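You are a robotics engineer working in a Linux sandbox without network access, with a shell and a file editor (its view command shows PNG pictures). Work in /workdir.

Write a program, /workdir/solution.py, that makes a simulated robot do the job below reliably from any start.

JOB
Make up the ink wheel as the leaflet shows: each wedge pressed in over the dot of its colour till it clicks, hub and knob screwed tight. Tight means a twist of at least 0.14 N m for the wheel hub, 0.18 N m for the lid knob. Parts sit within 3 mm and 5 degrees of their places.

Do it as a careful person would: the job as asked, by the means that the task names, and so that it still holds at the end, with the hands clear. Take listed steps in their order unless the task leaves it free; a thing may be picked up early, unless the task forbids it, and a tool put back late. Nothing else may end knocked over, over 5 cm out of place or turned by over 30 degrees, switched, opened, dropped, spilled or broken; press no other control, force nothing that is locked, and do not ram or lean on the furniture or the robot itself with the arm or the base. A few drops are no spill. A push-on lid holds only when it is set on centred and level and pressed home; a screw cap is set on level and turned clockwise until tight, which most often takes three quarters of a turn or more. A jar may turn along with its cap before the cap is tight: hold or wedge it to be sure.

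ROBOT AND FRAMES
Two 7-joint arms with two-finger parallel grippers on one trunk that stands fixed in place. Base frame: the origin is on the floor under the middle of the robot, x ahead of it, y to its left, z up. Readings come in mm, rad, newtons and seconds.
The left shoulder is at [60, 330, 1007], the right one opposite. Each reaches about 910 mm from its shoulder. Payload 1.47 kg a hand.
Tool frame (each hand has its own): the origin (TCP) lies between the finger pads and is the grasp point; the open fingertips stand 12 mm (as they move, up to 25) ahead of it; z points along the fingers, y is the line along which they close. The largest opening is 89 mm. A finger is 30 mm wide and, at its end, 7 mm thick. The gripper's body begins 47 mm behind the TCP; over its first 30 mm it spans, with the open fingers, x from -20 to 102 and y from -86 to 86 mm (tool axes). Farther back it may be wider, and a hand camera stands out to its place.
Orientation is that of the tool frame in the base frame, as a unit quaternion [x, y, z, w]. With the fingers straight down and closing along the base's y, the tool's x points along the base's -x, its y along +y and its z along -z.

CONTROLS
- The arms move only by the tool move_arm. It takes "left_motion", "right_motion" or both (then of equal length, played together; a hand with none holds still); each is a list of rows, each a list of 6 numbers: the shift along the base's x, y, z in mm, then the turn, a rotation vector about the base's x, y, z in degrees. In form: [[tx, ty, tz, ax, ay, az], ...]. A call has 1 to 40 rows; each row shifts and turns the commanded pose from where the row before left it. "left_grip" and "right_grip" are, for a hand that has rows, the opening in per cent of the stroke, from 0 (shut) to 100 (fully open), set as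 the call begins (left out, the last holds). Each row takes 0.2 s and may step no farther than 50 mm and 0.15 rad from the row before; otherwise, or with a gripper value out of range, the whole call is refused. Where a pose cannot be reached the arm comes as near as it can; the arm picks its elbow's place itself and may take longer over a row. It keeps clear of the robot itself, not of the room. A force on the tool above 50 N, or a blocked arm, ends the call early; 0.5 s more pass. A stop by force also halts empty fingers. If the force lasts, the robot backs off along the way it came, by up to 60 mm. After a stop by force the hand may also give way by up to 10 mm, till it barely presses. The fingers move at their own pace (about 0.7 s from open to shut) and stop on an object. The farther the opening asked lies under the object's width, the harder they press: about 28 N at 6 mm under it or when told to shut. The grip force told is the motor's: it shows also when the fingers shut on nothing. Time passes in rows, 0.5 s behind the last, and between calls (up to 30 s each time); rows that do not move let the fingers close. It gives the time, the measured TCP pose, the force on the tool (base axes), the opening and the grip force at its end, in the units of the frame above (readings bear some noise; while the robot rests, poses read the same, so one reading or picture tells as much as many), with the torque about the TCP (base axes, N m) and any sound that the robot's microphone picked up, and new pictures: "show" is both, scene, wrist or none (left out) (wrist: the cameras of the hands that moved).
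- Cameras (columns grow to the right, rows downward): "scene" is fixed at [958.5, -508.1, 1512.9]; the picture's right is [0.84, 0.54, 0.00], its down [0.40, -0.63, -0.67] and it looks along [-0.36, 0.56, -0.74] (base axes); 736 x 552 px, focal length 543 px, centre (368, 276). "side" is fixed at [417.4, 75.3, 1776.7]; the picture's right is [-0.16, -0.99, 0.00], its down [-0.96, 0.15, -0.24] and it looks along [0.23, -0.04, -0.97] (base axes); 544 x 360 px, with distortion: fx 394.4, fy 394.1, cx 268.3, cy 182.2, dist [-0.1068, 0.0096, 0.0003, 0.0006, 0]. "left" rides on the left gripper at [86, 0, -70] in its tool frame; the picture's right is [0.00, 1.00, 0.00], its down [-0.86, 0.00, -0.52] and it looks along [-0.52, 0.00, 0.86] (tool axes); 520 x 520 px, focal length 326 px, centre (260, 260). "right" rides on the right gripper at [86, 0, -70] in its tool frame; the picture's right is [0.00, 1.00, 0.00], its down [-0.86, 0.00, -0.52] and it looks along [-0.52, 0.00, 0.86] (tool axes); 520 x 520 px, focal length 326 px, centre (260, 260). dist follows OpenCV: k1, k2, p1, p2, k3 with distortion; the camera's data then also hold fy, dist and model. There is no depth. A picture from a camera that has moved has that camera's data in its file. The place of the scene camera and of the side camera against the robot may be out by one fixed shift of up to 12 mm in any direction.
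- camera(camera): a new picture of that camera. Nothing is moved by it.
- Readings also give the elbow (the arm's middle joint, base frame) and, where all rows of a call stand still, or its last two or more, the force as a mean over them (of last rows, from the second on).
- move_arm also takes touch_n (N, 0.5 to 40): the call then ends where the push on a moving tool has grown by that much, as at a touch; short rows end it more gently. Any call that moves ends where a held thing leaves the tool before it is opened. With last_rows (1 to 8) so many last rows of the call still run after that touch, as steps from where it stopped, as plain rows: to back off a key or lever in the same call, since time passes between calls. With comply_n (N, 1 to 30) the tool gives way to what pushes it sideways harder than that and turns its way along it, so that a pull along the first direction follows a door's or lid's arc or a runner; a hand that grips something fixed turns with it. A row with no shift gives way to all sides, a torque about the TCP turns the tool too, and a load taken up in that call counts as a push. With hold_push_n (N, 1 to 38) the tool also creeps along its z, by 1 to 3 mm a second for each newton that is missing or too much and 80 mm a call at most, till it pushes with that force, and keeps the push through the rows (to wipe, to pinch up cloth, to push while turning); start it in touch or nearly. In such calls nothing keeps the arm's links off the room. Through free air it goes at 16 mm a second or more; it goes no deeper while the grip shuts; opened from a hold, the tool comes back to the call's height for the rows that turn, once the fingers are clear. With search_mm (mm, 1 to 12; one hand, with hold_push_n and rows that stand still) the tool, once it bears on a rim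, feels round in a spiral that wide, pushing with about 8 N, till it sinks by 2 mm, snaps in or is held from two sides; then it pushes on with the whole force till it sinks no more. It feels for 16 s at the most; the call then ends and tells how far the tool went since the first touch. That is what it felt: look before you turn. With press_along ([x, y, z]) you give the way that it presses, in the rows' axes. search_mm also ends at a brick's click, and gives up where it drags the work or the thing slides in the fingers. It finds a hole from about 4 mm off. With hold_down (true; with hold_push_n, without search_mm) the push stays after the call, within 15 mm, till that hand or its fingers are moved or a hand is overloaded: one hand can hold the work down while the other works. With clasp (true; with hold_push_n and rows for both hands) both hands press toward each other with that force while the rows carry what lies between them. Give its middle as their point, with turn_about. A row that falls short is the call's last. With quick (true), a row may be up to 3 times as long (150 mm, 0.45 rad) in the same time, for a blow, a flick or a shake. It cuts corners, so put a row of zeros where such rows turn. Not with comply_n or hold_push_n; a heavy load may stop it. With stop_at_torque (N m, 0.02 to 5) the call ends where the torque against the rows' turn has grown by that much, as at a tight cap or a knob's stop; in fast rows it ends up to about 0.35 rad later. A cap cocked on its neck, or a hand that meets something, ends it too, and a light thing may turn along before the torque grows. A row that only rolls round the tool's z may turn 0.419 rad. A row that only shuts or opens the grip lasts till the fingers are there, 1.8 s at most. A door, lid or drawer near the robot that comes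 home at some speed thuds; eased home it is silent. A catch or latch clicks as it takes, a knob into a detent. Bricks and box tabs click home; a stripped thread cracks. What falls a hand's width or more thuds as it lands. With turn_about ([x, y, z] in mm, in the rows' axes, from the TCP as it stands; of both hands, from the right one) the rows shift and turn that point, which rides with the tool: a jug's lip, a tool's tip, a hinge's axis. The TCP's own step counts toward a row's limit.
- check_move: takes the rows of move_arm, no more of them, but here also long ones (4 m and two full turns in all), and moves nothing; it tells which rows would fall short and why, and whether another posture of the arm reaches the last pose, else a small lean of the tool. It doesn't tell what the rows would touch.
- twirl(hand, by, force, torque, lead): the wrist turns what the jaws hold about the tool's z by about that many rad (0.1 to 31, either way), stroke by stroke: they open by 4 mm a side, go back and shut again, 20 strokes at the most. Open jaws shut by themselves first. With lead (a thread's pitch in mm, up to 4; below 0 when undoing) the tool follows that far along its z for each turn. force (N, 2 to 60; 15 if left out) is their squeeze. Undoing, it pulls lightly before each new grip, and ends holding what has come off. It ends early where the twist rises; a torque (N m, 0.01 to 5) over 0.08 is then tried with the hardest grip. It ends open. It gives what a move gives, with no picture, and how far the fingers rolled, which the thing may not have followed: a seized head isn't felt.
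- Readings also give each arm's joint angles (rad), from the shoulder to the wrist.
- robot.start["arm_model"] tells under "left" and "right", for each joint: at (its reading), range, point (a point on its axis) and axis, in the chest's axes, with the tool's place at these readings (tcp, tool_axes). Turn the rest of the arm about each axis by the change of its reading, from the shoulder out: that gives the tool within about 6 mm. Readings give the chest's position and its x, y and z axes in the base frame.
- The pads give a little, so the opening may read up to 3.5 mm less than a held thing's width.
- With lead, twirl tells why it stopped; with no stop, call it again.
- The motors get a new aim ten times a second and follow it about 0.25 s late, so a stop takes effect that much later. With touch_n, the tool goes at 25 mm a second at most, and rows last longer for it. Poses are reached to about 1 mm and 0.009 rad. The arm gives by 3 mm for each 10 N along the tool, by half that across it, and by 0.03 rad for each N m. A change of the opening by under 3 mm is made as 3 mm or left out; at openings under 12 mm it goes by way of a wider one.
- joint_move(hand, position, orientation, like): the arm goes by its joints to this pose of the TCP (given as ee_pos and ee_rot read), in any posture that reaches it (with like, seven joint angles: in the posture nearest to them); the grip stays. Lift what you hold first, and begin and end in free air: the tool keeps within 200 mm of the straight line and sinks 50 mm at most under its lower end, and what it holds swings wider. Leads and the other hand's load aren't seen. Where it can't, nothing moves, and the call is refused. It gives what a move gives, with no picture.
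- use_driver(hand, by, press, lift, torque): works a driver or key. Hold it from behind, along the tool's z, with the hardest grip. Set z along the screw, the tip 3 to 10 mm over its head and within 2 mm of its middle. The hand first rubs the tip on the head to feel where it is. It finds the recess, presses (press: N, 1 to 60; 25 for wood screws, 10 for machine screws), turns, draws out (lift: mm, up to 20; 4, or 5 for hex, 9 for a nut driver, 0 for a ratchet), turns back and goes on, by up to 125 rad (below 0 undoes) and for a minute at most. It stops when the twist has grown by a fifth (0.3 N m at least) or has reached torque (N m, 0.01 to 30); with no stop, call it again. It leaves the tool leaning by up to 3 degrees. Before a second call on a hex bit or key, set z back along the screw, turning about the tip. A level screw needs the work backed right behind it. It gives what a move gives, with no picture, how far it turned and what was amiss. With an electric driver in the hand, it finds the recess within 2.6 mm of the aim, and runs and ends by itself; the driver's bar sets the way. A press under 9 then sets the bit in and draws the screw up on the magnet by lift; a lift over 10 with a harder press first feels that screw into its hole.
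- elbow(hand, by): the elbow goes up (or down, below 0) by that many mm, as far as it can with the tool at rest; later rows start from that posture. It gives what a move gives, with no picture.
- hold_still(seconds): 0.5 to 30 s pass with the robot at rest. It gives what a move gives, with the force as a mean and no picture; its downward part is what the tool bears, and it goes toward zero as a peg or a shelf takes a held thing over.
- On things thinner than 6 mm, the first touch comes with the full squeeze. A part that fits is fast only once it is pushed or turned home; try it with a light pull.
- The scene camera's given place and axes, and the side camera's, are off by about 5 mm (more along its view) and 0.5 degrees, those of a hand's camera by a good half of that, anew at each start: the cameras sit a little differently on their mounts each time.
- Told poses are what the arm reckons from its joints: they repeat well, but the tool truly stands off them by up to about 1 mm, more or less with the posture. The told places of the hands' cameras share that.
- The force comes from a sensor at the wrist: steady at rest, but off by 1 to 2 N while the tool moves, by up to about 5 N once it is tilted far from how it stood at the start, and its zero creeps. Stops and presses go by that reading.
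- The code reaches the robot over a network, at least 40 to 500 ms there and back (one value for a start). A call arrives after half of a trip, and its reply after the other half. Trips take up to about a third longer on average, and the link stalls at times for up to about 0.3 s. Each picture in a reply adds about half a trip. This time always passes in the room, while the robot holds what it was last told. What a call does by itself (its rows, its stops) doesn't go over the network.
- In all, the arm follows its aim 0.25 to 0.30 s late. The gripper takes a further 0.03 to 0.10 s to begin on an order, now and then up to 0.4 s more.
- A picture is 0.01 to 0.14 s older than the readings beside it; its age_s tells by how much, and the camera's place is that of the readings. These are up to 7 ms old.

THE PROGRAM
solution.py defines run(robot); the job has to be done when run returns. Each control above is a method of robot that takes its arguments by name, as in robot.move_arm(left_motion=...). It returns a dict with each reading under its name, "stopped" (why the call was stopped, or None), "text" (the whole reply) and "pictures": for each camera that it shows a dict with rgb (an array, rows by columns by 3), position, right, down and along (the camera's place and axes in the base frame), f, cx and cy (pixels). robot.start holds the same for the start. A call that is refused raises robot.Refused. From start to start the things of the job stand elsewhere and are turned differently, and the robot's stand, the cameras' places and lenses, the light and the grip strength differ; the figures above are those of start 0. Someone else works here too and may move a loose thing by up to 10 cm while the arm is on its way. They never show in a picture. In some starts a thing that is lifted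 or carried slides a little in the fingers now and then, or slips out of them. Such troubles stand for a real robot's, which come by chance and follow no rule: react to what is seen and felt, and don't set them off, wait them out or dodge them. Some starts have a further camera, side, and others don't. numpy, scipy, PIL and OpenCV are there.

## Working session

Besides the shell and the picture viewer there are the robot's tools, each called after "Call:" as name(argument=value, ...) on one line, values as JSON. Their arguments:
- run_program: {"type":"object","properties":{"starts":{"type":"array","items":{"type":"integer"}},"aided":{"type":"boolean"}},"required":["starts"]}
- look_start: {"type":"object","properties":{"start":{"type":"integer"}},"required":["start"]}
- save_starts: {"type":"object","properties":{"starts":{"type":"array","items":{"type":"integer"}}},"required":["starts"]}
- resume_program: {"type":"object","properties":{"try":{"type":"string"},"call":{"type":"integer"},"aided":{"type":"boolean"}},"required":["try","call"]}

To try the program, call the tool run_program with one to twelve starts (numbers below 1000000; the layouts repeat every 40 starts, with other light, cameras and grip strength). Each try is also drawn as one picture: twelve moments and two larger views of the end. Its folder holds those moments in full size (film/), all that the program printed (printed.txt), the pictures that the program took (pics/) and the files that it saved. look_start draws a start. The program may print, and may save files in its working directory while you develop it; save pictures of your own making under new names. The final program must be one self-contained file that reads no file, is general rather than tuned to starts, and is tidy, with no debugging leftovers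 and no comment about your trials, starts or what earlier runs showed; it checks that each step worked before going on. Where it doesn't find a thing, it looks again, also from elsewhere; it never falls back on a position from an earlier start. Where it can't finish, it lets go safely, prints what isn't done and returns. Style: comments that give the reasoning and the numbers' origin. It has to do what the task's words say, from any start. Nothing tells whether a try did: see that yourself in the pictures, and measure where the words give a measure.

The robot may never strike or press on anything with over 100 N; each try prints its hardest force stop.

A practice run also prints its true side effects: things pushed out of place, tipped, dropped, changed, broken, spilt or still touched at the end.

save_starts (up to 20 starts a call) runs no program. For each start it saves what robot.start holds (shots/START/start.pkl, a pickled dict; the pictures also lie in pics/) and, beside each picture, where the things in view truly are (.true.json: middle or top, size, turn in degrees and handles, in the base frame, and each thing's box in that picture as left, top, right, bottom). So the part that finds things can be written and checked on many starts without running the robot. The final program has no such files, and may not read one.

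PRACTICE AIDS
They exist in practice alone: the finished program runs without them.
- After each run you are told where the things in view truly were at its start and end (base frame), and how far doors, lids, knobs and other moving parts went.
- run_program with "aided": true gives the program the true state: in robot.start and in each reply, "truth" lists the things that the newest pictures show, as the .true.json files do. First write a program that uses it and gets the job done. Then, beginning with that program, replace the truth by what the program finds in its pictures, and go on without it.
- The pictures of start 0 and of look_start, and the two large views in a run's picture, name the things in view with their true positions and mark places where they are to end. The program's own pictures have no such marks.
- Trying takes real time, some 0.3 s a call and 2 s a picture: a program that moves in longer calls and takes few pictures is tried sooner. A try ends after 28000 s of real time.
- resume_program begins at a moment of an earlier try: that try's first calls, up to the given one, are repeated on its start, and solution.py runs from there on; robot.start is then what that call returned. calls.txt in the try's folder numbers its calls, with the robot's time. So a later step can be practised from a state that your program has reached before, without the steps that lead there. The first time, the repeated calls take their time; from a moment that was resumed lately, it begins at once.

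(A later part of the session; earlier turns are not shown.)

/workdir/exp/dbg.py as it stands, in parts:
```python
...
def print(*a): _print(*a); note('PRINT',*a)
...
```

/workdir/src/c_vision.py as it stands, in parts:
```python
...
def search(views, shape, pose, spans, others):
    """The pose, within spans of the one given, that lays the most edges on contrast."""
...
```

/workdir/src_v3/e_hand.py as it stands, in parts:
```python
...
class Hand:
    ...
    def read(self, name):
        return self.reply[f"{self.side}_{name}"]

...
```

```bash
cd /workdir && for s in 6 24; do echo "--- $s"; grep -vE " lead | holder |inspect|jump|stock|mount" runs/026_start$s/notes.txt | awk '!/puzzle/ || $0 !~ /off [0-9][0-9][0-9]/' | cut -c1-190 | sed 's/array//g; s/00000000*[0-9]*//g; s/99999999*[0-9]*//g' | head -120; done
```

```text
--- 6
2 t33 fell short right [662.8  -23.67 870.  ] [-1.6   2.07  0.8 ] 38.68 57.80 [0.124, 0.925, 0.641, 1.08, -0.518, 1.285, -1.899] [0.0, -0.2, -0.1]
9 t87 fell short left [640.86 -37.48 870.  ] [-0.56  2.58  0.5 ] 27.69 302.17 [0.763, 0.913, -0.38, 1.007, 0.311, 1.269, 2.002] [0.2, 0.2, 0.3]
10 t95 ===== orange flip True
15 t122 pad [-0.47 -0.44  0.02]
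15 t122 puzzle orange wedge [646.61 275.62 754.78  -8.34] 1.01 754.43 0.58 TRUE tilt 0 off 7
15 t122 fell short left [ 586.39  235.68 1000.  ] [-2.49  0.22  0.9 ] 197.39 190.15 [0.574, 0.003, -0.38, 2.019, -0.063, 0.857, 0.227] [0.2, 0.1, 0.3]
17 t144 rearrange orange wedge [710.39 489.68 753.  ] 38.00 8.00 (-98.36949227567247, ([-35.62,   5.24,   0.  ])) 68.98 178.70
17 t144 off [ 0.56 -1.6  -0.14]
17 t144 pinch orange wedge 38.00 [0.34 0.37 0.55 0.11]
17 t144 put down orange wedge [700.26 483.83 775.39 -60.  ] 79.00 (-149., ([ 32.5 , -56.29,   0.  ]))
17 t144 landed [-0.14 -0.37 -5.04]
22 t229 puzzle orange wedge [716.62 499.86 762.8  -51.72] 90.61 749.36 0.42 TRUE tilt 90 off 7
24 t255 rearrange orange wedge [638.01 500.7  753.  ] 20.00 13.35 (-51.50174618936645, ([-1.54, -2.  , -0.  ])) 40.53 27.87
24 t255 off [-0.74 -0.27 -1.82]
24 t255 off [-0.94  0.53 -2.32]
24 t255 off [-0.64  0.63 -2.52]
24 t255 off [-0.94  0.63 -3.02]
24 t255 fell short left [708.62 492.91 818.87] [ 0.08 -0.51 -3.27] 59.99 294.40 [0.007, 0.869, -0.401, 1.262, 0.389, 1.056, 1.787] [0.0, 0.2, 0.4]
24 t255 pinch orange wedge 20.30 [ 0.67 -0.3   0.19  0.2 ]
24 t255 put down orange wedge [630.73 498.33 763.96 -85.98] 40.00 (-72., ([ 15.45, -47.55,   0.  ]))
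24 t255 landed [-0.67  1.04 -5.85]
29 t348 pad [0.13 0.42 1.26 1.4 ]
29 t348 puzzle orange wedge [627.66 498.65 751.22 -90.65] 0.32 751.06 0.59 TRUE tilt 180 off 7
31 t373 rearrange orange wedge [565.63 520.71 753.  ] 38.00 0.00 (179.49195290948927, ([ 0.21, 24.  ,  0.  ])) 9.97 205.85
31 t373 off [ 1.25 -0.11 -0.2 ]
31 t373 off [ 1.05 -0.51  0.  ]
31 t373 off [ 0.15  0.89 -1.1 ]
31 t373 pinch orange wedge 38.00 [ 1.14  0.2   0.7  -0.18]
31 t373 put down orange wedge [556.51 513.06 776.03 -50.  ] 91.00 (-140., ([ 41.78, -49.79,   0.  ]))
31 t373 landed [ 0.6   0.05 -4.74]
34 t454 fell short left [571.84 524.79 847.1 ] [-2.64 -0.89 -0.1 ] 169.21 180.00 [-0.321, 0.384, -0.047, 1.902, 0.026, 0.852, -0.019] [-0.2, -0.3, 0.7]
36 t468 puzzle orange wedge [555.22 513.53 762.89 -48.21] 91.89 749.11 0.31 TRUE tilt 90 off 8
38 t493 rearrange orange wedge [607.31 564.85 753.  ] 20.00 13.35 (131.13299363089516, ([-2.98, -0.1 , -0.  ])) 85.54 28.34
38 t493 off [ 0.53 -0.75  0.32]
38 t493 off [-0.87 -1.75  0.02]
38 t493 off [-0.77 -1.15 -0.48]
38 t493 pinch orange wedge 20.90 [ 1.01 -0.22  0.51 -0.31]
38 t493 put down orange wedge [600.22 561.98 763.96 125.98] 40.00 (-68., ([ 18.73, -46.36,   0.  ]))
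38 t493 landed [-0.6  -1.9  -5.73]
38 t493 fell short left [ 400.  400. 1000.] [-0.4 -2.8 -1. ] 286.83 168.37 [-0.834, -0.52, 0.534, 2.361, 0.274, 1.253, -0.447] [0.1, 0.1, 0.7]
43 t599 pad [0.15 0.84 1.57]
43 t599 puzzle orange wedge [596.92 559.06 751.28 130.63] 0.76 751.09 0.55 TRUE tilt 180 off 7
43 t599 fell short left [ 536.91  519.24 1000.  ] [ 0.29 -2.54 -0.9 ] 212.62 158.36 [-0.239, -0.051, -0.169, 2.08, 0.131, 0.873, -0.48] [-0.1, -0.1, 0.7]
45 t624 rearrange orange wedge [552.91 509.24 753.  ] 38.00 0.00 (-139.48415919462838, ([-15.59,  18.25,   0.  ])) 18.51 205.85
45 t624 off [ 0.66 -0.53  0.4 ]
45 t624 off [ 1.16 -0.53 -0.3 ]
45 t624 pinch orange wedge 38.00 [ 0.45  0.03 -0.09 -0.01]
45 t624 put down orange wedge [541.01 509.24 776.03  90.  ] 91.00 (-180.0, ([ -0., -65.,  -0.]))
45 t624 landed [-0.14 -0.84 -4.71]
50 t694 puzzle orange wedge [ 539.93  509.94  768.68 -146.7 ] 91.47 748.91 0.23 TRUE tilt 90 off 5
59 t754 fell short left [536.94 553.31 847.1 ] [ 1.76  2.99 -0.7 ] 189.87 85.10 [-0.628, 0.347, 0.201, 1.965, -0.084, 0.836, -1.599] [-0.2, -0.1, 0.7]
63 t777 puzzle orange wedge [539.97 505.86 762.56  87.81] 90.24 749.32 0.35 TRUE tilt 90 off 7
63 t777 PRINT orange it would not lie flat
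65 t804 fell short left [550.79 497.91 847.1 ] [ 2.31 -1.11  0.1 ] 197.63 64.48 [-0.588, 0.323, 0.279, 2.005, -0.124, 0.824, -1.927] [-0.1, 0.0, 0.2]
68 t821 puzzle orange wedge [539.88 505.85 762.73  87.89] 90.32 749.43 0.35 TRUE tilt 90 off 7
70 t847 rearrange orange wedge [611.97 503.57 753.  ] 20.00 13.35 (87.99797209676679, ([2.25, 0.24, 0.  ])) 43.14 27.61
70 t847 off [-0.91 -1.18 -0.11]
70 t847 off [ 0.49 -1.08 -0.91]
70 t847 off [ 0.19 -0.88 -0.81]
70 t847 pinch orange wedge 20.30 [ 0.83  0.08  1.18 -0.05]
70 t847 put down orange wedge [604.69 501.21 763.96 -85.98] 40.00 (-72., ([ 15.45, -47.55,   0.  ]))
70 t847 landed [-0.43 -0.58 -6.11]
75 t948 pad [0.13 1.2  1.42]
75 t948 puzzle orange wedge [601.39 500.04 751.16 -89.99] 1.15 750.72 0.56 TRUE tilt 180 off 8
77 t972 rearrange orange wedge [665.04 522.19 753.  ] 38.00 8.00 (-179.91133659493929, ([-0.05, 30.  ,  0.  ])) 13.89 193.74
77 t972 pinch orange wedge 38.00 [-0.13  0.3  -0.15 -0.23]
77 t972 put down orange wedge [654.73 516.24 775.76 -60.  ] 88.00 (-149., ([ 31.  , -53.69,   0.  ]))
77 t972 landed [-0.32 -0.47 -5.  ]
82 t1052 puzzle orange wedge [653.02 517.26 762.49 -55.47] 91.55 748.86 0.37 TRUE tilt 90 off 8
84 t1077 rearrange orange wedge [597.73 507.78 753.  ] 20.00 13.35 (123.99508237596781, ([-2.6 ,  0.11,  0.  ])) 78.94 27.95
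84 t1077 pinch orange wedge 20.30 [-0.37 -0.04  1.82  0.04]
84 t1077 put down orange wedge [590.63 504.91 763.96 125.98] 40.00 (-68., ([ 18.73, -46.36,   0.  ]))
84 t1077 landed [-0.66 -1.08 -6.69]
88 t1132 fell short left [576.32 513.47 847.1 ] [-2.52 -0.07 -0.6 ] 168.91 295.60 [0.316, 0.508, -0.747, 1.878, 0.433, 0.923, 1.726] [-0.2, -0.3, 0.5]
89 t1139 pad [0.26 0.93 0.94]
89 t1139 puzzle orange wedge [586.95 502.98 769.44 131.15] 179.55 749.24 0.55 TRUE tilt 180 off 7
89 t1139 PRINT orange inverted TRUE tilt 180 off 17
89 t1139 ===== orange flip False
94 t1192 pad [0.25 0.97 1.24]
94 t1192 puzzle orange wedge [586.47 503.07 769.74 131.09] 177.92 748.86 0.53 TRUE tilt 180 off 7
96 t1217 rearrange orange wedge [650.89 524.97 753.  ] 38.00 8.00 (-139.43571039958272, ([-23.97,  25.25,   0.  ])) 11.79 185.42
96 t1217 off [ 0.04 -0.95 -0.17]
96 t1217 pinch orange wedge 38.00 [0.25 0.47 0.3  0.02]
96 t1217 put down orange wedge [639.2  524.97 775.39  90.  ] 79.00 (-180.0, ([ -0., -65.,  -0.]))
96 t1217 landed [-0.33 -0.17 -5.34]
101 t1302 puzzle orange wedge [640.81 523.77 762.87  85.92] 91.42 749.07 0.36 TRUE tilt 90 off 7
103 t1327 rearrange orange wedge [710.69 503.03 753.  ] 20.00 13.35 (-93.59452211450004, ([1.49, 1.33, 0.  ])) 86.84 27.35
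103 t1327 off [ 1.08 -1.95 -0.12]
103 t1327 off [ 0.48 -0.65 -0.72]
103 t1327 pinch orange wedge 20.30 [-0.44  0.53  0.89  0.21]
103 t1327 put down orange wedge [703.2  501.44 763.96 115.98] 40.00 (-78., ([ 10.4 , -48.91,   0.  ]))
103 t1327 landed [ 0.13 -0.96 -6.27]
108 t1399 pad [-0.78 -0.43 -0.16]
108 t1399 puzzle orange wedge [701.27 500.51 749.83 121.75] 1.19 749.31 0.52 TRUE tilt 0 off 7
108 t1399 off [-0.61  0.4   0.2 ]
108 t1399 pinch orange wedge 38.00 [-0.41  0.46 -0.8   0.37]
108 t1399 put down orange wedge [ 701.01  500.4   755.   -170.  ] 0.00 (-80., ([0., 0., 0.]))
108 t1399 landed [-0.05 -0.17 -5.1 ]
108 t1399 PRINT orange upright TRUE tilt 0 off 7
108 t1399 ===== yellow flip True
113 t1474 pad [-0.6  -0.52 -0.36]
113 t1474 puzzle yellow wedge [549.37 192.96 754.97  -3.26] 0.74 754.72 0.60 TRUE tilt 0 off 4
115 t1503 rearrange yellow wedge [547.18  76.98 753.  ] 38.00 8.00 (86.7727143718711, ([35.94, -2.03,  0.  ])) 78.44 178.70
115 t1503 off [0.54 0.83 0.16]
115 t1503 off [-0.66 -0.27  0.06]
115 t1503 pinch yellow wedge 38.00 [ 0.71  1.53  0.03 -0.04]
115 t1503 put down yellow wedge [535.67  79.01 775.39  80.  ] 79.00 (170.0, ([-11.29, -64.01,  -0.  ]))
115 t1503 landed [-0.72  0.39 -5.5 ]
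120 t1598 puzzle yellow wedge [554.98  72.87 762.65  73.7 ] 90.43 749.33 0.56 TRUE tilt 90 off 3
122 t1627 rearrange yellow wedge [557.22 181.16 753.  ] 20.00 13.35 (-106.44899309476936, ([ 1.96, -1.03,  0.  ])) 53.97 27.56
122 t1627 off [-1.32 -1.43 -0.7 ]
122 t1627 off [-0.22 -0.83 -1.  ]
122 t1627 pinch yellow wedge 20.30 [-0.82 -0.11  0.77  0.38]
122 t1627 put down yellow wedge [549.94 183.53 763.96  85.98] 40.00 (-108., ([-15.45, -47.55,  -0.  ]))
122 t1627 landed [-0.82 -1.16 -0.97]
127 t1716 pad [0.28 0.64 1.6 ]
127 t1716 puzzle yellow wedge [546.05 183.58 774.46  89.32] 179.28 754.24 0.54 TRUE tilt 180 off 4
127 t1716 PRINT yellow inverted TRUE tilt 180 off 12
127 t1716 ===== yellow flip False
132 t1756 pad [0.23 0.49 1.4 ]
--- 24
10 t90 ===== orange flip True
15 t113 pad [-0.67 -0.22 -0.2 ]
15 t113 puzzle orange wedge [603.28 377.22 755.17  12.06] 1.12 754.77 0.55 TRUE tilt 0 off 8
17 t133 rearrange orange wedge [702.99 465.26 753.  ] 38.00 8.00 (-78.01812739114528, ([-35.22,  -7.47,  -0.  ])) 58.97 178.70
17 t133 off [-0.75  0.62 -0.64]
17 t133 off [-1.15  0.22 -0.74]
17 t133 pinch orange wedge 38.00 [ 0.97  0.06  0.46 -0.11]
17 t133 put down orange wedge [692.86 459.42 775.39 -60.  ] 79.00 (-149., ([ 32.5 , -56.29,   0.  ]))
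17 t133 landed [ 0.41  0.76 -7.12]
22 t213 puzzle orange wedge [711.24 472.04 762.06 -56.57] 89.87 748.87 0.34 TRUE tilt 90 off 8
24 t239 rearrange orange wedge [697.91 536.61 753.  ] 20.00 13.35 (-56.616360862098674, ([-1.87, -1.08, -0.  ])) 43.48 27.51
24 t239 fell short left [703.25 466.26 847.1 ] [-0.85  3.04 -0.9 ] 64.02 291.42 [0.054, 0.801, -0.417, 1.29, 0.363, 1.112, 1.747] [0.5, 0.1, -0.1]
24 t239 pinch orange wedge 20.50 [ 0.24  0.34  0.3  -0.16]
24 t239 put down orange wedge [690.63 534.25 763.96 -85.98] 40.00 (-72., ([ 15.45, -47.55,   0.  ]))
24 t239 landed [ 0.44  0.3  -7.49]
28 t292 fell short left [677.23 540.82 847.1 ] [-2.43  1.18  0.  ] 66.31 295.83 [0.044, 0.824, -0.574, 1.306, 0.461, 1.145, 1.777] [1.2, 0.0, 0.3]
29 t298 pad [0.1  1.37 1.94]
29 t298 puzzle orange wedge [688.33 530.85 751.25 -91.21] 1.95 750.50 0.55 TRUE tilt 180 off 7
31 t319 rearrange orange wedge [669.14 599.6  753.  ] 39.30 18.27 (68.64901539771884, ([ 33.53, -13.11,   0.  ])) 27.23 208.57
31 t319 off [ 1.07 -1.15 -0.09]
31 t319 off [ 0.87  0.35 -0.09]
31 t319 off [ 0.97  0.25 -0.39]
31 t319 off [ 0.57  1.05 -1.19]
31 t319 off [ 0.77  1.35 -1.49]
31 t319 pinch orange wedge 39.10 [ 0.53 -0.96  1.08 -0.04]
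31 t319 put down orange wedge [660.18 592.09 774.79 157.67] 79.00 (-140.0, ([ 41.78, -49.79,   0.  ]))
31 t319 landed [0.8  1.39 4.5 ]
36 t415 puzzle orange wedge [666.53 587.27 768.75  59.84] 91.74 749.20 0.35 TRUE tilt 90 off 8
38 t439 rearrange orange wedge [605.43 603.75 753.  ] 20.00 13.35 (130.85690705008776, ([-1.59,  0.92,  0.  ])) 39.77 27.19
38 t439 off [ 1.35 -0.36 -1.45]
38 t439 pinch orange wedge 20.90 [ 0.03 -0.59  0.83 -0.11]
38 t439 put down orange wedge [ 598.8   599.92  767.21 -150.  ] 40.00 (-60., ([ 25. , -43.3,   0. ]))
38 t439 landed [ 0.64 -0.86 -7.15]
43 t504 pad [0.47 1.07]
43 t504 puzzle orange wedge [ 601.62  597.87  769.75 -152.12] 179.27 749.52 0.56 TRUE tilt 180 off 6
43 t504 PRINT orange inverted TRUE tilt 180 off 16
43 t504 ===== orange flip False
48 t541 pad [0.36 0.63 0.8 ]
48 t541 puzzle orange wedge [ 600.9   598.55  770.15 -151.46] 176.76 748.83 0.56 TRUE tilt 180 off 6
50 t567 rearrange orange wedge [599.45 662.16 753.  ] 38.00 8.00 (118.97326335880365, ([29.71, 14.68,  0.  ])) 68.36 181.31
50 t567 off [-0.01  1.96 -1.44]
50 t567 off [-0.61  0.56 -2.84]
50 t567 pinch orange wedge 38.00 [ 1.39  0.27  3.07 -0.25]
50 t567 put down orange wedge [591.94 653.21 775.39 -40.  ] 79.00 (-130.0, ([ 49.79, -41.78,   0.  ]))
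50 t567 fell short left [604.51 590.94 830.22] [-0.81  0.46 -3.42] 102.86 93.36 [-0.12, 0.7, -0.185, 1.532, -0.506, 1.091, -1.054] [1.3, 1.3, -0.1]
50 t567 fell short left [581.65 640.95 830.22] [0.15 1.95 1.68] 274.46 199.20 [0.67, 1.445, -1.354, 2.293, -0.342, -0.723, 1.698] [0.1, 0.0, -1.2]
50 t567 landed [ 0.55  1.55 -3.23]
64 t689 puzzle orange wedge [591.65 654.68 762.69 -36.03] 91.98 748.94 0.37 TRUE tilt 90 off 8
66 t713 rearrange orange wedge [632.77 716.22 753.  ] 20.00 13.35 (-36.71771416570177, ([-2.76, -0.38, -0.  ])) 43.36 28.13
66 t713 fell short left [599.49 664.07 847.1 ] [ 0.71 -0.37  2.4 ] 78.66 291.51 [-0.326, 0.723, -0.34, 1.384, 0.302, 1.105, 1.77] [1.3, 0.7, -0.3]
66 t713 pinch orange wedge 20.50 [ 0.46  0.46 -0.18  0.01]
66 t713 put down orange wedge [626.01 712.63 763.96 -75.98] 40.00 (-62., ([ 23.47, -44.15,   0.  ]))
66 t713 landed [ -0.25   1.02 -10.39]
84 t829 PRINT orange the orange wedge is not to be seen
92 t869 fell short left [ 560. -150. 1000.] [ 2.  -0.3  1.9] 35.34 223.84 [0.581, 0.726, 0.447, 1.012, -0.517, 1.318, 1.0] [1.0, 0.4, -0.1]
102 t915 PRINT orange the orange wedge is not to be seen
102 t915 fell short left [657.67 680.03 847.1 ] [-0.07 -1.13  2.4 ] 26.34 273.73 [-0.52, 0.934, -0.012, 0.984, 0.005, 1.22, 1.637] [0.9, 0.5, 0.3]
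115 t983 fell short left [ 600.   30. 1000.] [ 1.1 -2.4  0.3] 115.38 209.06 [-0.178, 0.48, 0.929, 1.571, -0.604, 1.119, 0.887] [1.0, 0.0, -0.1]
120 t1009 PRINT orange the orange wedge is not to be seen
120 t1009 ===== pink flip True
126 t1043 pad [-0.41 -0.27 -0.19 -0.04]
126 t1043 puzzle pink wedge [486.87 488.61 755.28 155.74] 1.55 754.74 0.57 TRUE tilt 0 off 4
128 t1066 rearrange pink wedge [490.57 576.69 753.  ] 38.00 8.00 (65.53585567728062, ([ 32.77, -14.91,   0.  ])) 20.97 178.70
128 t1066 off [0.69 1.79 1.96]
128 t1066 pinch pink wedge 38.00 [-1.22  0.22 -0.92  0.03]
128 t1066 put down pink wedge [478.96 574.64 775.57 -80.  ] 82.00 (-170., ([ 10.77, -61.06,   0.  ]))
128 t1066 landed [ 0.09 -0.59 -4.73]
133 t1145 puzzle pink wedge [499.27 581.76 762.66 -74.07] 90.03 749.34 0.54 TRUE tilt 90 off 4
135 t1167 rearrange pink wedge [549.49 607.54 753.  ] 20.00 13.35 (-74.05775594506643, ([-2.6 , -0.77, -0.  ])) 79.01 28.07
135 t1167 off [-0.2   0.85 -0.3 ]
135 t1167 off [-0.3   1.25 -1.  ]
135 t1167 off [-0.8   0.45 -1.4 ]
135 t1167 off [ 0.3   1.55 -1.9 ]
135 t1167 off [-0.5   1.25 -2.  ]
135 t1167 pinch pink wedge 20.90 [1.48 0.18 2.63 0.16]
135 t1167 put down pink wedge [542.73 603.94 763.96 -75.98] 40.00 (-62., ([ 23.47, -44.15,   0.  ]))
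135 t1167 fell short left [490.   577.75 840.26] [-0.6   0.75 -3.06] 218.31 255.99 [-0.344, 0.278, -0.204, 2.091, 0.14, 0.801, 1.208] [1.0, 0.8, -0.1]
135 t1167 landed [-0.12  0.84 -7.32]
140 t1273 pad [0.06 1.23 1.88]
140 t1273 puzzle pink wedge [541.2  602.87 751.29 -79.94] 1.26 750.86 0.53 TRUE tilt 180 off 5
140 t1273 fell short left [ 480.59  562.83 1000.  ] [-0.69  2.47  0.6 ] 236.89 151.03 [-0.316, -0.143, -0.236, 2.166, 0.131, 0.895, -0.62] [0.6, 0.3, -0.3]
142 t1300 rearrange pink wedge [604.59 630.83 753.  ] 38.00 8.00 (-170.27748268059477, ([-6.08, 35.48,  0.  ])) 3.35 190.93
142 t1300 fell short left [567.11 607.37 847.1 ] [-1.31 -1.27  5.8 ] -10.39 161.04 [-0.426, 1.253, -0.019, 0.396, -0.145, 2.056, -0.276] [1.2, 1.8, 0.8]
142 t1300 off [ 0.12  0.8  -0.74]
142 t1300 pinch pink wedge 38.00 [ 0.38  0.05  1.02 -0.1 ]
142 t1300 put down pink wedge [593.08 628.8  775.39 -80.  ] 79.00 (-170., ([ 11.29, -64.01,   0.  ]))
142 t1300 landed [-0.53 -0.12 -8.39]
147 t1382 puzzle pink wedge [592.21 630.17 762.82 -69.  ] 91.63 749.10 0.54 TRUE tilt 90 off 5
149 t1403 rearrange pink wedge [543.79 612.99 753.  ] 20.00 13.35 (110.42967460462, ([-2.76,  0.71,  0.  ])) 56.30 28.21
149 t1403 off [ 1.42  0.75 -1.45]
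149 t1403 off [ 0.32  1.05 -1.65]
149 t1403 off [ 0.22  1.35 -1.85]
149 t1403 off [ 0.02  1.45 -2.05]
149 t1403 pinch pink wedge 20.90 [-1.04 -0.22  2.01 -0.19]
149 t1403 put down pink wedge [537.3  608.93 763.96 135.98] 40.00 (-58., ([ 26.5, -42.4,   0. ]))
149 t1403 fell short left [602.98 632.55 840.98] [ 0.42  0.55 -2.58] 88.71 81.30 [-0.73, 0.691, 0.283, 1.457, -0.168, 1.052, -1.632] [1.0, 0.4, -0.1]
149 t1403 landed [ 0.64  1.28 -7.8 ]
154 t1495 pad [0.17 1.07 1.14]
154 t1495 puzzle pink wedge [536.   607.01 751.37 140.05] 0.25 751.28 0.52 TRUE tilt 180 off 5
156 t1520 rearrange pink wedge [593.88 640.87 753.  ] 38.00 8.00 (-130.3747225915606, ([-27.43,  23.32,   0.  ])) 5.04 190.93
156 t1520 fell short left [ 400.  400. 1000.] [2.3 1.4 0.9] 286.98 168.36 [-0.016, -0.436, -0.162, 2.36, -0.073, 1.213, -0.136] [1.1, 0.5, -0.1]
156 t1520 fell short left [553.31 627.36 847.1 ] [-1.61 -1.16  4.4 ] -8.74 198.54 [-0.609, 1.297, -0.03, 0.321, 0.19, 2.096, 0.269] [0.7, 1.1, 0.5]
156 t1520 off [-1.22  0.93  0.36]
156 t1520 pinch pink wedge 38.00 [ 0.42 -0.59  0.24 -0.33]
156 t1520 put down pink wedge [586.37 631.91 775.39 140.  ] 79.00 (-130.0, ([ 49.79, -41.78,   0.  ]))
156 t1520 landed [-0.48  1.52 -4.08]
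161 t1600 puzzle pink wedge [589.08 631.76 762.64 133.24] 89.24 749.44 0.47 TRUE tilt 90 off 4
161 t1600 PRINT pink it would not lie flat
166 t1639 puzzle pink wedge [588.98 631.16 762.89 133.43] 91.96 748.89 0.54 TRUE tilt 90 off 3
168 t1663 rearrange pink wedge [550.79 592.79 753.  ] 20.00 13.35 (134.09536443214944, ([-0.42,  2.32,  0.  ])) 78.99 27.71
168 t1663 off [0.71 1.   0.47]
168 t1663 off [ 0.91  0.1  -0.73]
168 t1663 off [ 1.31  0.2  -1.23]
168 t1663 pinch pink wedge 20.90 [ 0.22 -0.53  0.5  -0.22]
168 t1663 put down pink wedge [544.03 589.19 763.96 -75.98] 40.00 (-62., ([ 23.47, -44.15,   0.  ]))
168 t1663 landed [-0.34  1.25 -7.16]
173 t1748 pad [0.1 0.8 1.7]
173 t1748 puzzle pink wedge [541.06 586.84 751.16 -80.55] 4.70 749.57 0.56 TRUE tilt 180 off 5
175 t1769 rearrange pink wedge [586.9  639.49 753.  ] 38.00 8.00 (-172.0559866638782, ([-9.85, 34.48,  0.  ])) 5.57 191.11
175 t1769 fell short left [566.34 596.2  847.1 ] [-1.04 -1.2   4.1 ] -8.58 160.21 [-0.435, 1.271, -0.031, 0.367, -0.07, 2.087, -0.305] [0.6, 1.6, 1.1]
```

```bash
cd /workdir && python3 - <<'E'
import re,glob,numpy as np
for f in sorted(glob.glob('runs/026_start*/notes.txt')):
    L=open(f).read().split('\n'); U=[];D=[]
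    for a,b in zip(L,L[1:]):
        m=re.search(r' (pad|hole) \[(.*)\]',a)
        if m:
            v=np.array(m[2].split(),float); t=re.search(r'TRUE tilt (\d+) off (\d+)',b)
            if int(t[2])>25: continue
            if m[1]=='hole': print('hole',v,t[1]); continue
            (U if int(t[1])<90 else D).append((round(v.mean(),2),len(v)))
    print(f,'up',sorted((float(a),b) for a,b in U),'\n  down',sorted((float(a),b) for a,b in D))
E
grep -vE " lead | holder |jump|stock|mount" runs/026_start6/notes.txt | awk '/===== red flip True/{p=1} p' | awk '!/puzzle/ || $0 !~ /off [0-9][0-9][0-9]/' | grep -v inspect | cut -c1-170 | sed 's/array//g; s/00000000*[0-9]*//g; s/99999999*[0-9]*//g' | grep -v " off \[" | tail -62
```

```text
hole [0.83 0.86 0.86 2.04 0.81] 0
hole [0. 0. 0. 0. 0.] 180
hole [0.01 0.   0.   0.   0.  ] 180
hole [0. 0. 0. 0. 0.] 180
hole [0.   0.   0.01 0.   0.  ] 180
hole [0. 0. 0. 0. 0.] 180
hole [0.83 1.03 0.95 2.01 0.83] 0
runs/026_start12/notes.txt up [(-0.44, 4), (-0.37, 3), (-0.37, 4), (-0.27, 3), (-0.07, 4), (-0.03, 3)] 
  down [(0.33, 3), (0.36, 3), (0.65, 3), (0.79, 3), (0.84, 3), (0.89, 3), (1.0, 3)]
hole [0.93 0.81 0.98 0.77 0.92] 0
hole [0. 0. 0. 0. 0.] 180
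hole [0. 0. 0. 0. 0.] 180
hole [0.83 0.86 0.99 0.72 1.05] 0
runs/026_start24/notes.txt up [(-0.39, 3), (-0.36, 3), (-0.23, 4), (-0.13, 4)] 
  down [(0.59, 3), (0.6, 3), (0.73, 3), (0.77, 2), (0.79, 3), (0.83, 3), (0.87, 3), (0.88, 3), (0.95, 3), (0.96, 3), (1.03, 3), (1.06, 3), (1.14, 3), (1.14, 3)]
hole [0.98 0.88 0.85 0.77 0.85] 0
hole [0.97 0.85 0.78 0.86 0.94] 0
hole [0. 0. 0. 0. 0.] 180
hole [0. 0. 0. 0. 0.] 180
hole [0. 0. 0. 0. 0.] 180
hole [0. 0. 0. 0. 0.] 180
hole [0. 0. 0. 0. 0.] 180
runs/026_start6/notes.txt up [(-0.58, 3), (-0.49, 3), (-0.46, 3), (-0.3, 3), (-0.06, 3)] 
  down [(0.49, 3), (0.66, 3), (0.71, 3), (0.71, 3), (0.8, 4), (0.82, 3), (0.84, 3), (0.85, 3), (0.86, 3), (0.92, 3), (0.99, 3), (1.04, 3)]
299 t3634 rearrange lid knob [ 589.66 -220.74  753.  ] 27.30 15.00 (-20.575619409654287, ([-12.65, -33.7 ,  -0.  ])) 12.14 198.05
299 t3634 pinch lid knob 23.50 [-1.51  0.3  -1.74  0.36]
299 t3634 put down lid knob [ 583.46 -220.2   768.42  -97.14] 82.00 (175., ([ -5.4 , -61.76,  -0.  ]))
299 t3634 PRINT knob it slipped out of the fingers
304 t3698 hole [0.97 0.85 0.78 0.86 0.94]
304 t3698 puzzle lid knob [ 551.93 -195.56  754.41    7.99] 1.38 754.09 0.59 TRUE tilt 0 off 3
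304 t3698 fell short right [ 491.8  -235.66 1000.  ] [ 1.2  -1.94 -1.1 ] 276.20 192.32 [-0.066, -0.304, 0.278, 2.328, 0.042, 0.85, 0.182] [-0.2, -0.9, -1.2]
306 t3714 rearrange lid knob [ 591.8  -221.66  753.  ] 27.30 15.00 (120.71207301842809, ([30.95, 18.39,  0.  ])) 82.22 198.05
306 t3714 pinch lid knob 26.10 [-0.39  0.44 -0.21  0.07]
306 t3714 put down lid knob [ 585.66 -221.12  768.3   -97.93] 79.00 (175., ([ -5.67, -64.75,  -0.  ]))
306 t3714 landed [-1.52 -0.22 -1.39]
307 t3771 fell short right [ 609.58 -266.22  847.1 ] [-13.28  30.52   0.1 ] 163.67 85.34 [-0.297, 1.407, 1.573, 1.056, 1.714, -1.648, -3.058] [-0.8, -0.9, -1.1]
311 t3808 puzzle lid knob [ 604.8  -221.19  768.55   84.11] 90.68 754.78 0.49 TRUE tilt 90 off 3
311 t3808 fell short right [ 533.94 -260.07 1000.  ] [-0.44 -2.43  1.1 ] 246.04 188.39 [0.476, -0.187, -0.305, 2.217, -0.131, 0.843, 0.246] [-1.0, -0.9, -0.8]
313 t3826 rearrange lid knob [ 627.94 -234.07  753.  ] 27.30 15.50 (173.8701100424461, ([  1.11, -12.86,   0.  ])) 137.46 40.41
313 t3826 PRINT knob the fingers landed on something
314 t3864 fell short right [ 608.36 -267.05  847.1 ] [-2.06 -1.75 -0.8 ] 164.95 85.33 [-0.129, 0.412, 0.265, 1.878, -0.138, 0.866, -1.564] [-1.0, -0.9, -1.1]
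318 t3888 puzzle lid knob [ 604.6  -221.46  768.22  -96.32] 89.85 754.62 0.51 TRUE tilt 90 off 3
320 t3902 rearrange lid knob [ 555.74 -222.26  753.  ] 27.30 15.00 (173.5127274983785, ([ 2.42, -6.16,  0.  ])) 136.98 47.42
320 t3902 pinch lid knob 28.10 [-0.3   0.87  1.63  0.03]
320 t3902 put down lid knob [ 550.96 -223.54  765.68  114.37] 52.00 (-165., ([ 11.39, -42.5 ,   0.  ]))
320 t3902 landed [ 0.04 -0.02 -2.86]
325 t3993 hole [0. 0. 0. 0. 0.]
325 t3993 puzzle lid knob [ 545.51 -224.61  772.19 -152.03] 179.22 754.99 0.63 TRUE tilt 180 off 2
325 t3993 PRINT knob inverted TRUE tilt 180 off 10
325 t3993 ===== knob flip False
330 t4027 hole [0. 0. 0. 0. 0.]
330 t4027 puzzle lid knob [ 545.58 -224.81  772.24   23.99] 178.44 755.05 0.58 TRUE tilt 180 off 2
332 t4043 rearrange lid knob [ 561.63 -190.65  753.  ] 27.30 15.00 (-114.17757918328739, ([-31.34,  14.29,   0.  ])) 102.86 191.45
332 t4043 pinch lid knob 27.30 [-1.45 -0.17 -1.57 -0.14]
332 t4043 put down lid knob [ 555.42 -190.65  768.47   76.45] 82.00 (179., ([ -0., -62.,  -0.]))
332 t4043 landed [-0.77 -0.05  0.14]
333 t4115 fell short right [ 577.42 -236.12  847.1 ] [-3.02 -1.48 -0.1 ] 190.61 85.09 [-0.293, 0.36, 0.503, 1.995, -0.227, 0.836, -1.499] [-1.2, -1.3, -0.9]
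337 t4139 puzzle lid knob [ 569.59 -191.37  768.45   92.15] 90.21 754.80 0.54 TRUE tilt 90 off 1
339 t4154 rearrange lid knob [ 537.31 -229.6   753.  ] 27.30 7.50 (-178.0346636211795, ([  2.21, -12.14,   0.  ])) 141.53 40.85
339 t4154 pinch lid knob 27.50 [-0.87  0.57  1.41 -0.06]
339 t4154 put down lid knob [ 534.81 -233.17  764.41   75.43] 44.00 (55., ([ 27.85, -19.5 ,   0.  ]))
339 t4154 landed [ 0.1  -1.03 -0.94]
344 t4241 hole [0. 0. 0. 0. 0.]
344 t4241 puzzle lid knob [ 532.1  -239.04  771.93   56.  ] 179.48 754.74 0.60 TRUE tilt 180 off 2
346 t4256 rearrange lid knob [ 542.12 -229.1   753.  ] 27.30 15.00 (101.10936372418166, ([34.82,  6.82,  0.  ])) 67.17 195.07
346 t4256 fell short right [ 537.05 -264.31  800.81] [ 4.25 -1.79  4.59] 213.07 266.73 [-0.059, 0.429, -0.045, 2.021, 0.737, 1.026, 0.773] [0.9, -3.5, 5.9]
346 t4256 fell short right [ 537.05 -264.31  800.81] [ 2.75 -0.29  3.99] 213.07 266.73 [-0.056, 0.426, -0.044, 2.028, 0.737, 1.019, 0.775] [3.6, -3.3, 11.7]
346 t4256 PRINT knob the fingers landed on something
346 t4256 fell short right [ 539.58 -263.48  847.1 ] [ 0.92  2.38 -1.  ] 210.36 266.64 [-0.051, 0.344, -0.051, 2.021, 0.702, 1.089, 0.84] [-0.5, -1.2, -1.1]
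347 t4291 fell short right [ 540.46 -283.5   847.1 ] [-1.46 -2.2  -0.1 ] 232.90 84.65 [-0.079, 0.202, 0.175, 2.166, -0.047, 0.775, -1.632] [-0.9, -1.0, -0.9]
351 t4318 hole [0. 0. 0. 0. 0.]
351 t4318 puzzle lid knob [ 531.82 -238.99  772.01  176.02] 178.97 754.81 0.61 TRUE tilt 180 off 2
353 t4335 rearrange lid knob [ 547.93 -204.98  753.  ] 27.30 15.00 (176.17355262727523, ([ 2.49, 34.89,  0.  ])) 68.67 193.01
353 t4335 fell short right [ 557.25 -240.79  801.11] [ 3.35 -0.31  5.29] 66.95 193.99 [0.112, 0.822, 0.016, 1.309, 0.099, 1.602, 0.164] [2.0, -1.7, 6.2]
353 t4335 fell short right [ 557.25 -240.79  801.11] [ 2.15 -2.61  3.59] 66.95 193.99 [0.113, 0.824, 0.012, 1.311, 0.094, 1.604, 0.169] [2.1, -5.4, 13.5]
353 t4335 fell short right [ 557.25 -240.79  801.11] [-3.55  2.59 -4.41] 66.95 193.99 [0.108, 0.833, 0.021, 1.325, 0.11, 1.599, 0.161] [-1.1, -3.3, 6.2]
353 t4335 fell short right [ 557.25 -240.79  801.11] [-1.55  2.09 -2.21] 66.95 193.99 [0.112, 0.829, 0.019, 1.321, 0.105, 1.597, 0.166] [-0.6, 0.9, 1.6]
353 t4335 PRINT knob the fingers landed on something
354 t4376 fell short right [ 539.09 -274.64  847.1 ] [ 0.81 -1.86 -1.5 ] 233.31 84.65 [0.016, 0.209, 0.096, 2.159, -0.023, 0.775, -1.655] [-0.6, -0.6, -0.9]
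358 t4400 hole [0. 0. 0. 0. 0.]
358 t4400 puzzle lid knob [ 529.66 -230.15  772.37  168.01] 179.18 755.17 0.59 TRUE tilt 180 off 2
360 t4416 rearrange lid knob [ 563.73 -214.2   753.  ] 27.30 15.00 (144.03663782661937, ([20.67, 28.46,  0.  ])) 108.46 192.09
360 t4416 fell short right [ 550.37 -245.18  801.39] [ 2.23 -2.22  5.01] 109.61 225.77 [0.037, 0.684, -0.038, 1.56, 0.367, 1.424, 0.473] [1.0, -2.7, 6.1]
360 t4416 fell short right [ 550.37 -245.18  801.39] [ 1.33 -2.42  4.41] 109.61 225.77 [0.038, 0.682, -0.04, 1.566, 0.368, 1.419, 0.48] [0.4, -5.9, 14.4]
360 t4416 PRINT knob the fingers landed on something
360 t4416 fell short right [ 552.27 -248.01  847.1 ] [ 0.43  1.81 -1.8 ] 104.44 225.71 [0.026, 0.635, -0.033, 1.527, 0.372, 1.511, 0.501] [-0.5, -0.7, -1.1]
```

```bash
cd /workdir && for s in 12 24; do echo -- $s; grep -vE " lead | holder |jump|stock|mount" runs/026_start$s/notes.txt | awk '/===== knob flip True/{p=1} p' | awk '!/puzzle/ || $0 !~ /off [0-9][0-9][0-9]/' | grep -v inspect | cut -c1-170 | sed 's/array//g; s/00000000*[0-9]*//g; s/99999999*[0-9]*//g' | grep -v " off \[" | tail -62; done; grep -B12 "does not get there" runs/026_start12/notes.txt | cut -c1-200
```

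```text
-- 12
145 t1848 landed [-0.19 -0.02 -1.07]
150 t1915 puzzle lid knob [ 530.52 -259.53  767.76  -65.55] 90.78 753.97 0.51 TRUE tilt 90 off 3
152 t1927 rearrange lid knob [ 500.58 -302.05  753.  ] 27.30 8.00 (-155.55078096513338, ([-1.67, -1.62, -0.  ])) 139.06 30.07
152 t1927 pinch lid knob 27.00 [-0.09 -1.06  2.14  0.08]
152 t1927 put down lid knob [ 496.68 -303.09  763.71  175.72] 40.00 (-165., ([ 12.94, -48.3 ,   0.  ]))
152 t1927 fell short right [ 528.16 -259.86  850.92] [-1.26  0.86 -2.42] 247.43 164.06 [0.12, 0.155, 0.042, 2.227, -0.061, 0.731, -0.218] [0.4, -1.2, -0.2]
152 t1927 landed [ 0.47 -0.21 -2.61]
157 t2020 hole [0. 0. 0. 0. 0.]
157 t2020 puzzle lid knob [ 488.38 -305.53  771.8    32.  ] 179.18 754.60 0.58 TRUE tilt 180 off 2
157 t2020 PRINT knob inverted TRUE tilt 180 off 14
157 t2020 ===== knob flip False
162 t2062 hole [0.01 0.   0.   0.   0.  ]
162 t2062 puzzle lid knob [ 488.47 -305.58  771.81   -0.03] 179.58 754.61 0.59 TRUE tilt 180 off 2
164 t2073 rearrange lid knob [ 504.51 -271.55  753.  ] 27.30 15.00 (-138.33099105063124, ([-23.68,  26.56,   0.  ])) 117.91 196.17
164 t2073 PRINT knob the hand came down on something
169 t2114 hole [0. 0. 0. 0. 0.]
169 t2114 puzzle lid knob [ 488.43 -305.57  771.7     7.95] 179.33 754.50 0.58 TRUE tilt 180 off 2
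171 t2125 rearrange lid knob [ 504.5 -271.6  753. ] 27.30 15.00 (162.65009614172297, ([10.52, 33.73,  0.  ])) 122.52 194.66
171 t2125 pinch lid knob 27.40 [-0.07  0.98 -0.08  0.13]
171 t2125 put down lid knob [ 498.91 -274.2   768.3   -62.07] 79.00 (-155.0, ([ 27.47, -58.91,   0.  ]))
171 t2125 landed [ 0.65 -0.34  0.33]
176 t2186 puzzle lid knob [ 514.34 -269.16  768.42  112.6 ] 90.29 754.74 0.57 TRUE tilt 90 off 1
178 t2197 rearrange lid knob [ 530.55 -243.57  753.  ] 27.30 7.50 (-157.41827060275304, ([  4.9 , -11.27,   0.  ])) 139.64 38.99
178 t2197 pinch lid knob 27.40 [-0.01 -0.34  2.49 -0.17]
178 t2197 put down lid knob [ 527.46 -247.26  765.42  -19.64] 50.00 (50., ([ 21.45, -18.  ,   0.  ]))
178 t2197 fell short right [ 503.55 -273.73  849.7 ] [ 0.15  0.33 -3.2 ] 319.32 164.64 [0.072, 0.007, 0.044, 2.489, 0.138, 0.442, -0.4] [-0.2, -0.5, -0.3]
178 t2197 landed [ 0.97  1.   -0.85]
181 t2271 fell short right [ 539.79 -246.39  847.1 ] [0.81 2.79 0.3 ] 228.89 180.00 [0.037, 0.223, 0.145, 2.135, -0.044, 0.787, 0.035] [0.0, -1.0, 0.0]
183 t2281 hole [0.   0.   0.01 0.   0.  ]
183 t2281 puzzle lid knob [ 524.66 -248.61  771.87 -144.  ] 179.11 754.67 0.58 TRUE tilt 180 off 2
185 t2294 rearrange lid knob [ 504.76 -226.59  753.  ] 27.30 15.00 (-162.93970992752742, ([-10.35,  33.55,   0.  ])) 73.48 193.54
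185 t2294 fell short right [ 553.49 -239.73  847.1 ] [-0.19  2.43 -0.7 ] 62.08 173.30 [0.201, 0.768, 0.016, 1.285, -0.058, 1.7, -0.079] [0.8, -1.6, 0.3]
185 t2294 pinch lid knob 27.40 [-0.31  0.73 -0.97  0.44]
185 t2294 put down lid knob [ 499.42 -229.67  768.35  -60.  ] 79.00 (-149., ([ 32.5 , -56.29,   0.  ]))
185 t2294 landed [ 0.05 -0.43  0.72]
190 t2358 puzzle lid knob [ 512.21 -221.26  768.4   121.89] 90.19 754.76 0.52 TRUE tilt 90 off 1
192 t2371 rearrange lid knob [ 522.88 -268.58  753.  ] 27.30 7.50 (-148.28415808940545, ([ 7.93, -9.42,  0.  ])) 136.25 40.94
192 t2371 fell short right [ 498.76 -231.26  812.59] [-0.46  0.06 -2.99] 318.40 160.96 [0.093, 0.119, 0.113, 2.48, 0.264, 0.363, -0.585] [0.1, -0.5, -0.3]
192 t2371 pinch lid knob 27.40 [-0.73  0.64  0.78  0.09]
192 t2371 put down lid knob [ 520.08 -271.92  764.45  -17.45] 44.00 (50., ([ 26.05, -21.85,   0.  ]))
192 t2371 landed [ 0.4  -1.35 -0.43]
197 t2468 hole [0. 0. 0. 0. 0.]
197 t2468 puzzle lid knob [ 514.71 -280.14  771.67   64.01] 179.10 754.47 0.56 TRUE tilt 180 off 1
199 t2482 rearrange lid knob [ 512.81 -282.12  753.  ] 27.30 15.00 (-178.18110022245585, ([-0.93, 35.1 ,  0.  ])) 87.14 194.32
199 t2482 pinch lid knob 28.10 [-0.87 -0.01 -0.09 -0.21]
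199 t2482 put down lid knob [ 507.17 -284.75  768.42  -92.45] 82.00 (-155.0, ([ 26.2 , -56.19,   0.  ]))
199 t2482 landed [-0.93 -0.64  0.72]
204 t2545 puzzle lid knob [ 506.56 -283.81  768.36  116.03] 89.39 754.76 0.51 TRUE tilt 90 off 2
204 t2545 PRINT knob it would not lie flat
209 t2575 puzzle lid knob [ 506.53 -283.83  768.15  -64.34] 89.32 754.55 0.54 TRUE tilt 90 off 2
211 t2588 rearrange lid knob [ 534.18 -253.11  753.  ] 27.30 8.00 (-154.36293223337262, ([-3.77, -2.56, -0.  ])) 136.04 33.59
211 t2588 pinch lid knob 27.70 [-2.15  0.81  1.88  0.07]
211 t2588 put down lid knob [ 529.26 -253.54  765.68   85.63] 52.00 (-175.0, ([  3.31, -37.86,   0.  ]))
211 t2588 fell short right [ 519.4  -276.12  849.97] [-1.6  -1.88 -1.57] 261.38 161.04 [0.099, 0.119, 0.04, 2.279, -0.122, 0.709, -0.215] [0.5, -1.0, -0.7]
211 t2588 landed [ 0.35  1.18 -0.26]
212 t2670 fell short right [ 531.05 -295.85  847.1 ] [1.65 2.45 0.2 ] 243.29 84.53 [-0.002, 0.178, 0.08, 2.194, -0.019, 0.766, -1.648] [0.4, -0.8, -0.3]
216 t2689 hole [0.83 1.03 0.95 2.01 0.83]
216 t2689 puzzle lid knob [ 523.84 -251.14  754.24  -55.98] 1.86 753.80 0.60 TRUE tilt 0 off 4
216 t2689 pinch lid knob 27.00 [-0.04 -0.44  0.86  0.21]
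216 t2689 put down lid knob [ 523.81 -251.32  755.   -170.  ] 0.00 (-80., ([0., 0., 0.]))
216 t2689 landed [ 0.19  0.32 -0.1 ]
216 t2689 PRINT knob upright TRUE tilt 0 off 3
-- 24
357 t3675 ===== knob flip True
364 t3772 hole [0.93 0.81 0.98 0.77 0.92]
364 t3772 puzzle lid knob [ 463.23 -116.81  754.22 -127.99] 0.83 754.02 0.48 TRUE tilt 0 off 4
366 t3788 rearrange lid knob [ 502.96 -106.92  753.  ] 27.30 15.00 (151.1357274985346, ([17.38, 31.53,  0.  ])) 99.97 198.05
366 t3788 pinch lid knob 26.20 [ 0.52  0.49 -0.13  0.2 ]
366 t3788 put down lid knob [ 498.6  -111.28  768.3   -47.93] 79.00 (-134., ([ 45.96, -45.96,   0.  ]))
366 t3788 landed [ 0.74 -1.28 -0.78]
371 t3860 puzzle lid knob [513.58 -97.95 768.2  133.73] 90.49 754.48 0.44 TRUE tilt 90 off 3
371 t3860 fell short right [ 445.69 -145.49 1000.  ] [-0.69 -2.41 -1.  ] 282.96 205.57 [0.279, -0.342, 0.199, 2.36, -0.068, 0.885, 0.511] [0.4, -0.2, 1.2]
373 t3877 rearrange lid knob [ 509.69 -107.49  753.  ] 27.30 8.00 (-136.2833044037044, ([-1.09, -1.72, -0.  ])) 138.38 27.90
373 t3877 pinch lid knob 27.00 [-0.19 -0.38  0.92  0.04]
373 t3877 put down lid knob [ 506.38 -109.81  763.71 -164.28] 40.00 (-145.0, ([ 28.68, -40.96,   0.  ]))
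373 t3877 landed [ 0.01  0.28 -2.72]
378 t3969 hole [0. 0. 0. 0. 0.]
378 t3969 puzzle lid knob [ 504.52 -110.9   771.9  -151.87] 179.42 754.70 0.52 TRUE tilt 180 off 2
378 t3969 PRINT knob inverted TRUE tilt 180 off 7
378 t3969 ===== knob flip False
380 t3988 fell short right [ 504.48 -125.88  847.1 ] [-2.58 -0.32  0.6 ] 226.90 295.43 [0.59, 0.22, -0.162, 2.138, 0.045, 0.789, 1.979] [0.0, -0.4, 0.7]
383 t4002 hole [0. 0. 0. 0. 0.]
383 t4002 puzzle lid knob [ 504.54 -110.89  771.86   88.  ] 179.28 754.66 0.52 TRUE tilt 180 off 2
384 t4016 fell short right [ 444.47  -70.89 1000.  ] [ 0.33  2.39 -1.2 ] 248.21 213.98 [0.129, -0.211, 0.499, 2.215, -0.059, 0.902, 0.661] [0.3, -0.7, 1.0]
385 t4019 rearrange lid knob [ 508.47 -112.89  753.  ] 27.30 15.00 (-0.24921640398080222, ([ -0.15, -35.28,  -0.  ])) 2.36 193.79
385 t4019 pinch lid knob 27.70 [-0.77 -0.18 -1.33  0.23]
385 t4019 put down lid knob [ 502.4  -113.96  768.35   81.71] 79.00 (-170., ([ 11.29, -64.01,   0.  ]))
385 t4019 landed [-0.1  -1.57  0.72]
390 t4088 puzzle lid knob [ 503.53 -117.61  767.74  -78.37] 89.89 754.14 0.48 TRUE tilt 90 off 4
392 t4102 rearrange lid knob [ 513.68 -136.34  753.  ] 27.30 8.00 (-168.37484975736496, ([-0.84, -0.28, -0.  ])) 141.42 26.15
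392 t4102 pinch lid knob 27.00 [-0.47 -0.62  0.82 -0.08]
392 t4102 put down lid knob [ 509.78 -137.39  763.71 -145.72] 40.00 (-165.0, ([ 12.94, -48.3 ,   0.  ]))
392 t4102 landed [-0.93  0.73 -0.86]
397 t4184 hole [0.83 0.86 0.99 0.72 1.05]
397 t4184 puzzle lid knob [ 504.91 -136.96  753.98   23.97] 2.91 753.29 0.52 TRUE tilt 0 off 4
397 t4184 fell short right [ 504.68 -137.07  847.1 ] [-1.68  1.87  0.1 ] 231.18 90.00 [0.344, 0.209, 0.072, 2.152, -0.021, 0.782, -1.548] [0.2, -0.1, 0.5]
397 t4184 pinch lid knob 27.70 [ 0.29 -0.51  2.16 -0.37]
397 t4184 put down lid knob [ 504.68 -137.07  755.     20.  ] 0.00 (109., ([0., 0., 0.]))
397 t4184 landed [ 0.08  0.46 -0.  ]
397 t4184 PRINT knob upright TRUE tilt 0 off 3
109 t1375 inspect blue wedge [ 531.62   64.4   751.03 -140.61] 0.74 0.56 0.49
112 t1386 pad [0.49 0.65 0.8 ]
112 t1386 puzzle blue wedge [ 531.57   64.08  769.3  -140.55] 179.36 749.02 0.59 TRUE tilt 180 off 8
114 t1415 rearrange blue wedge [493.7  164.07 753.  ] 38.00 8.00 (129.59883710518733, array([27.73, 22.29,  0.  ])) 17.95 190.72
114 t1415 jump left [ 400.  400. 1000.] [-0.1  0.   0.1] [-0.199, -0.438, -0.005, 2.367, 0.0, 1.213, 0.002] []
114 t1415 jump left [542.85  46.46 930.  ] [-0.05 -0.76 -0.7 ] [0.546, 0.333, -0.017, 1.721, 0.007, 1.091, -0.002] []
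114 t1415 off [0.91 2.31 1.69]
114 t1415 off [0.81 1.11 0.79]
114 t1415 off [ 1.11 -0.49  0.99]
114 t1415 off [0.41 1.01 0.79]
114 t1415 off [1.31 0.81 0.69]
114 t1415 off [ 0.71  1.71 -0.11]
114 t1415 PRINT blue the arm does not get there
```

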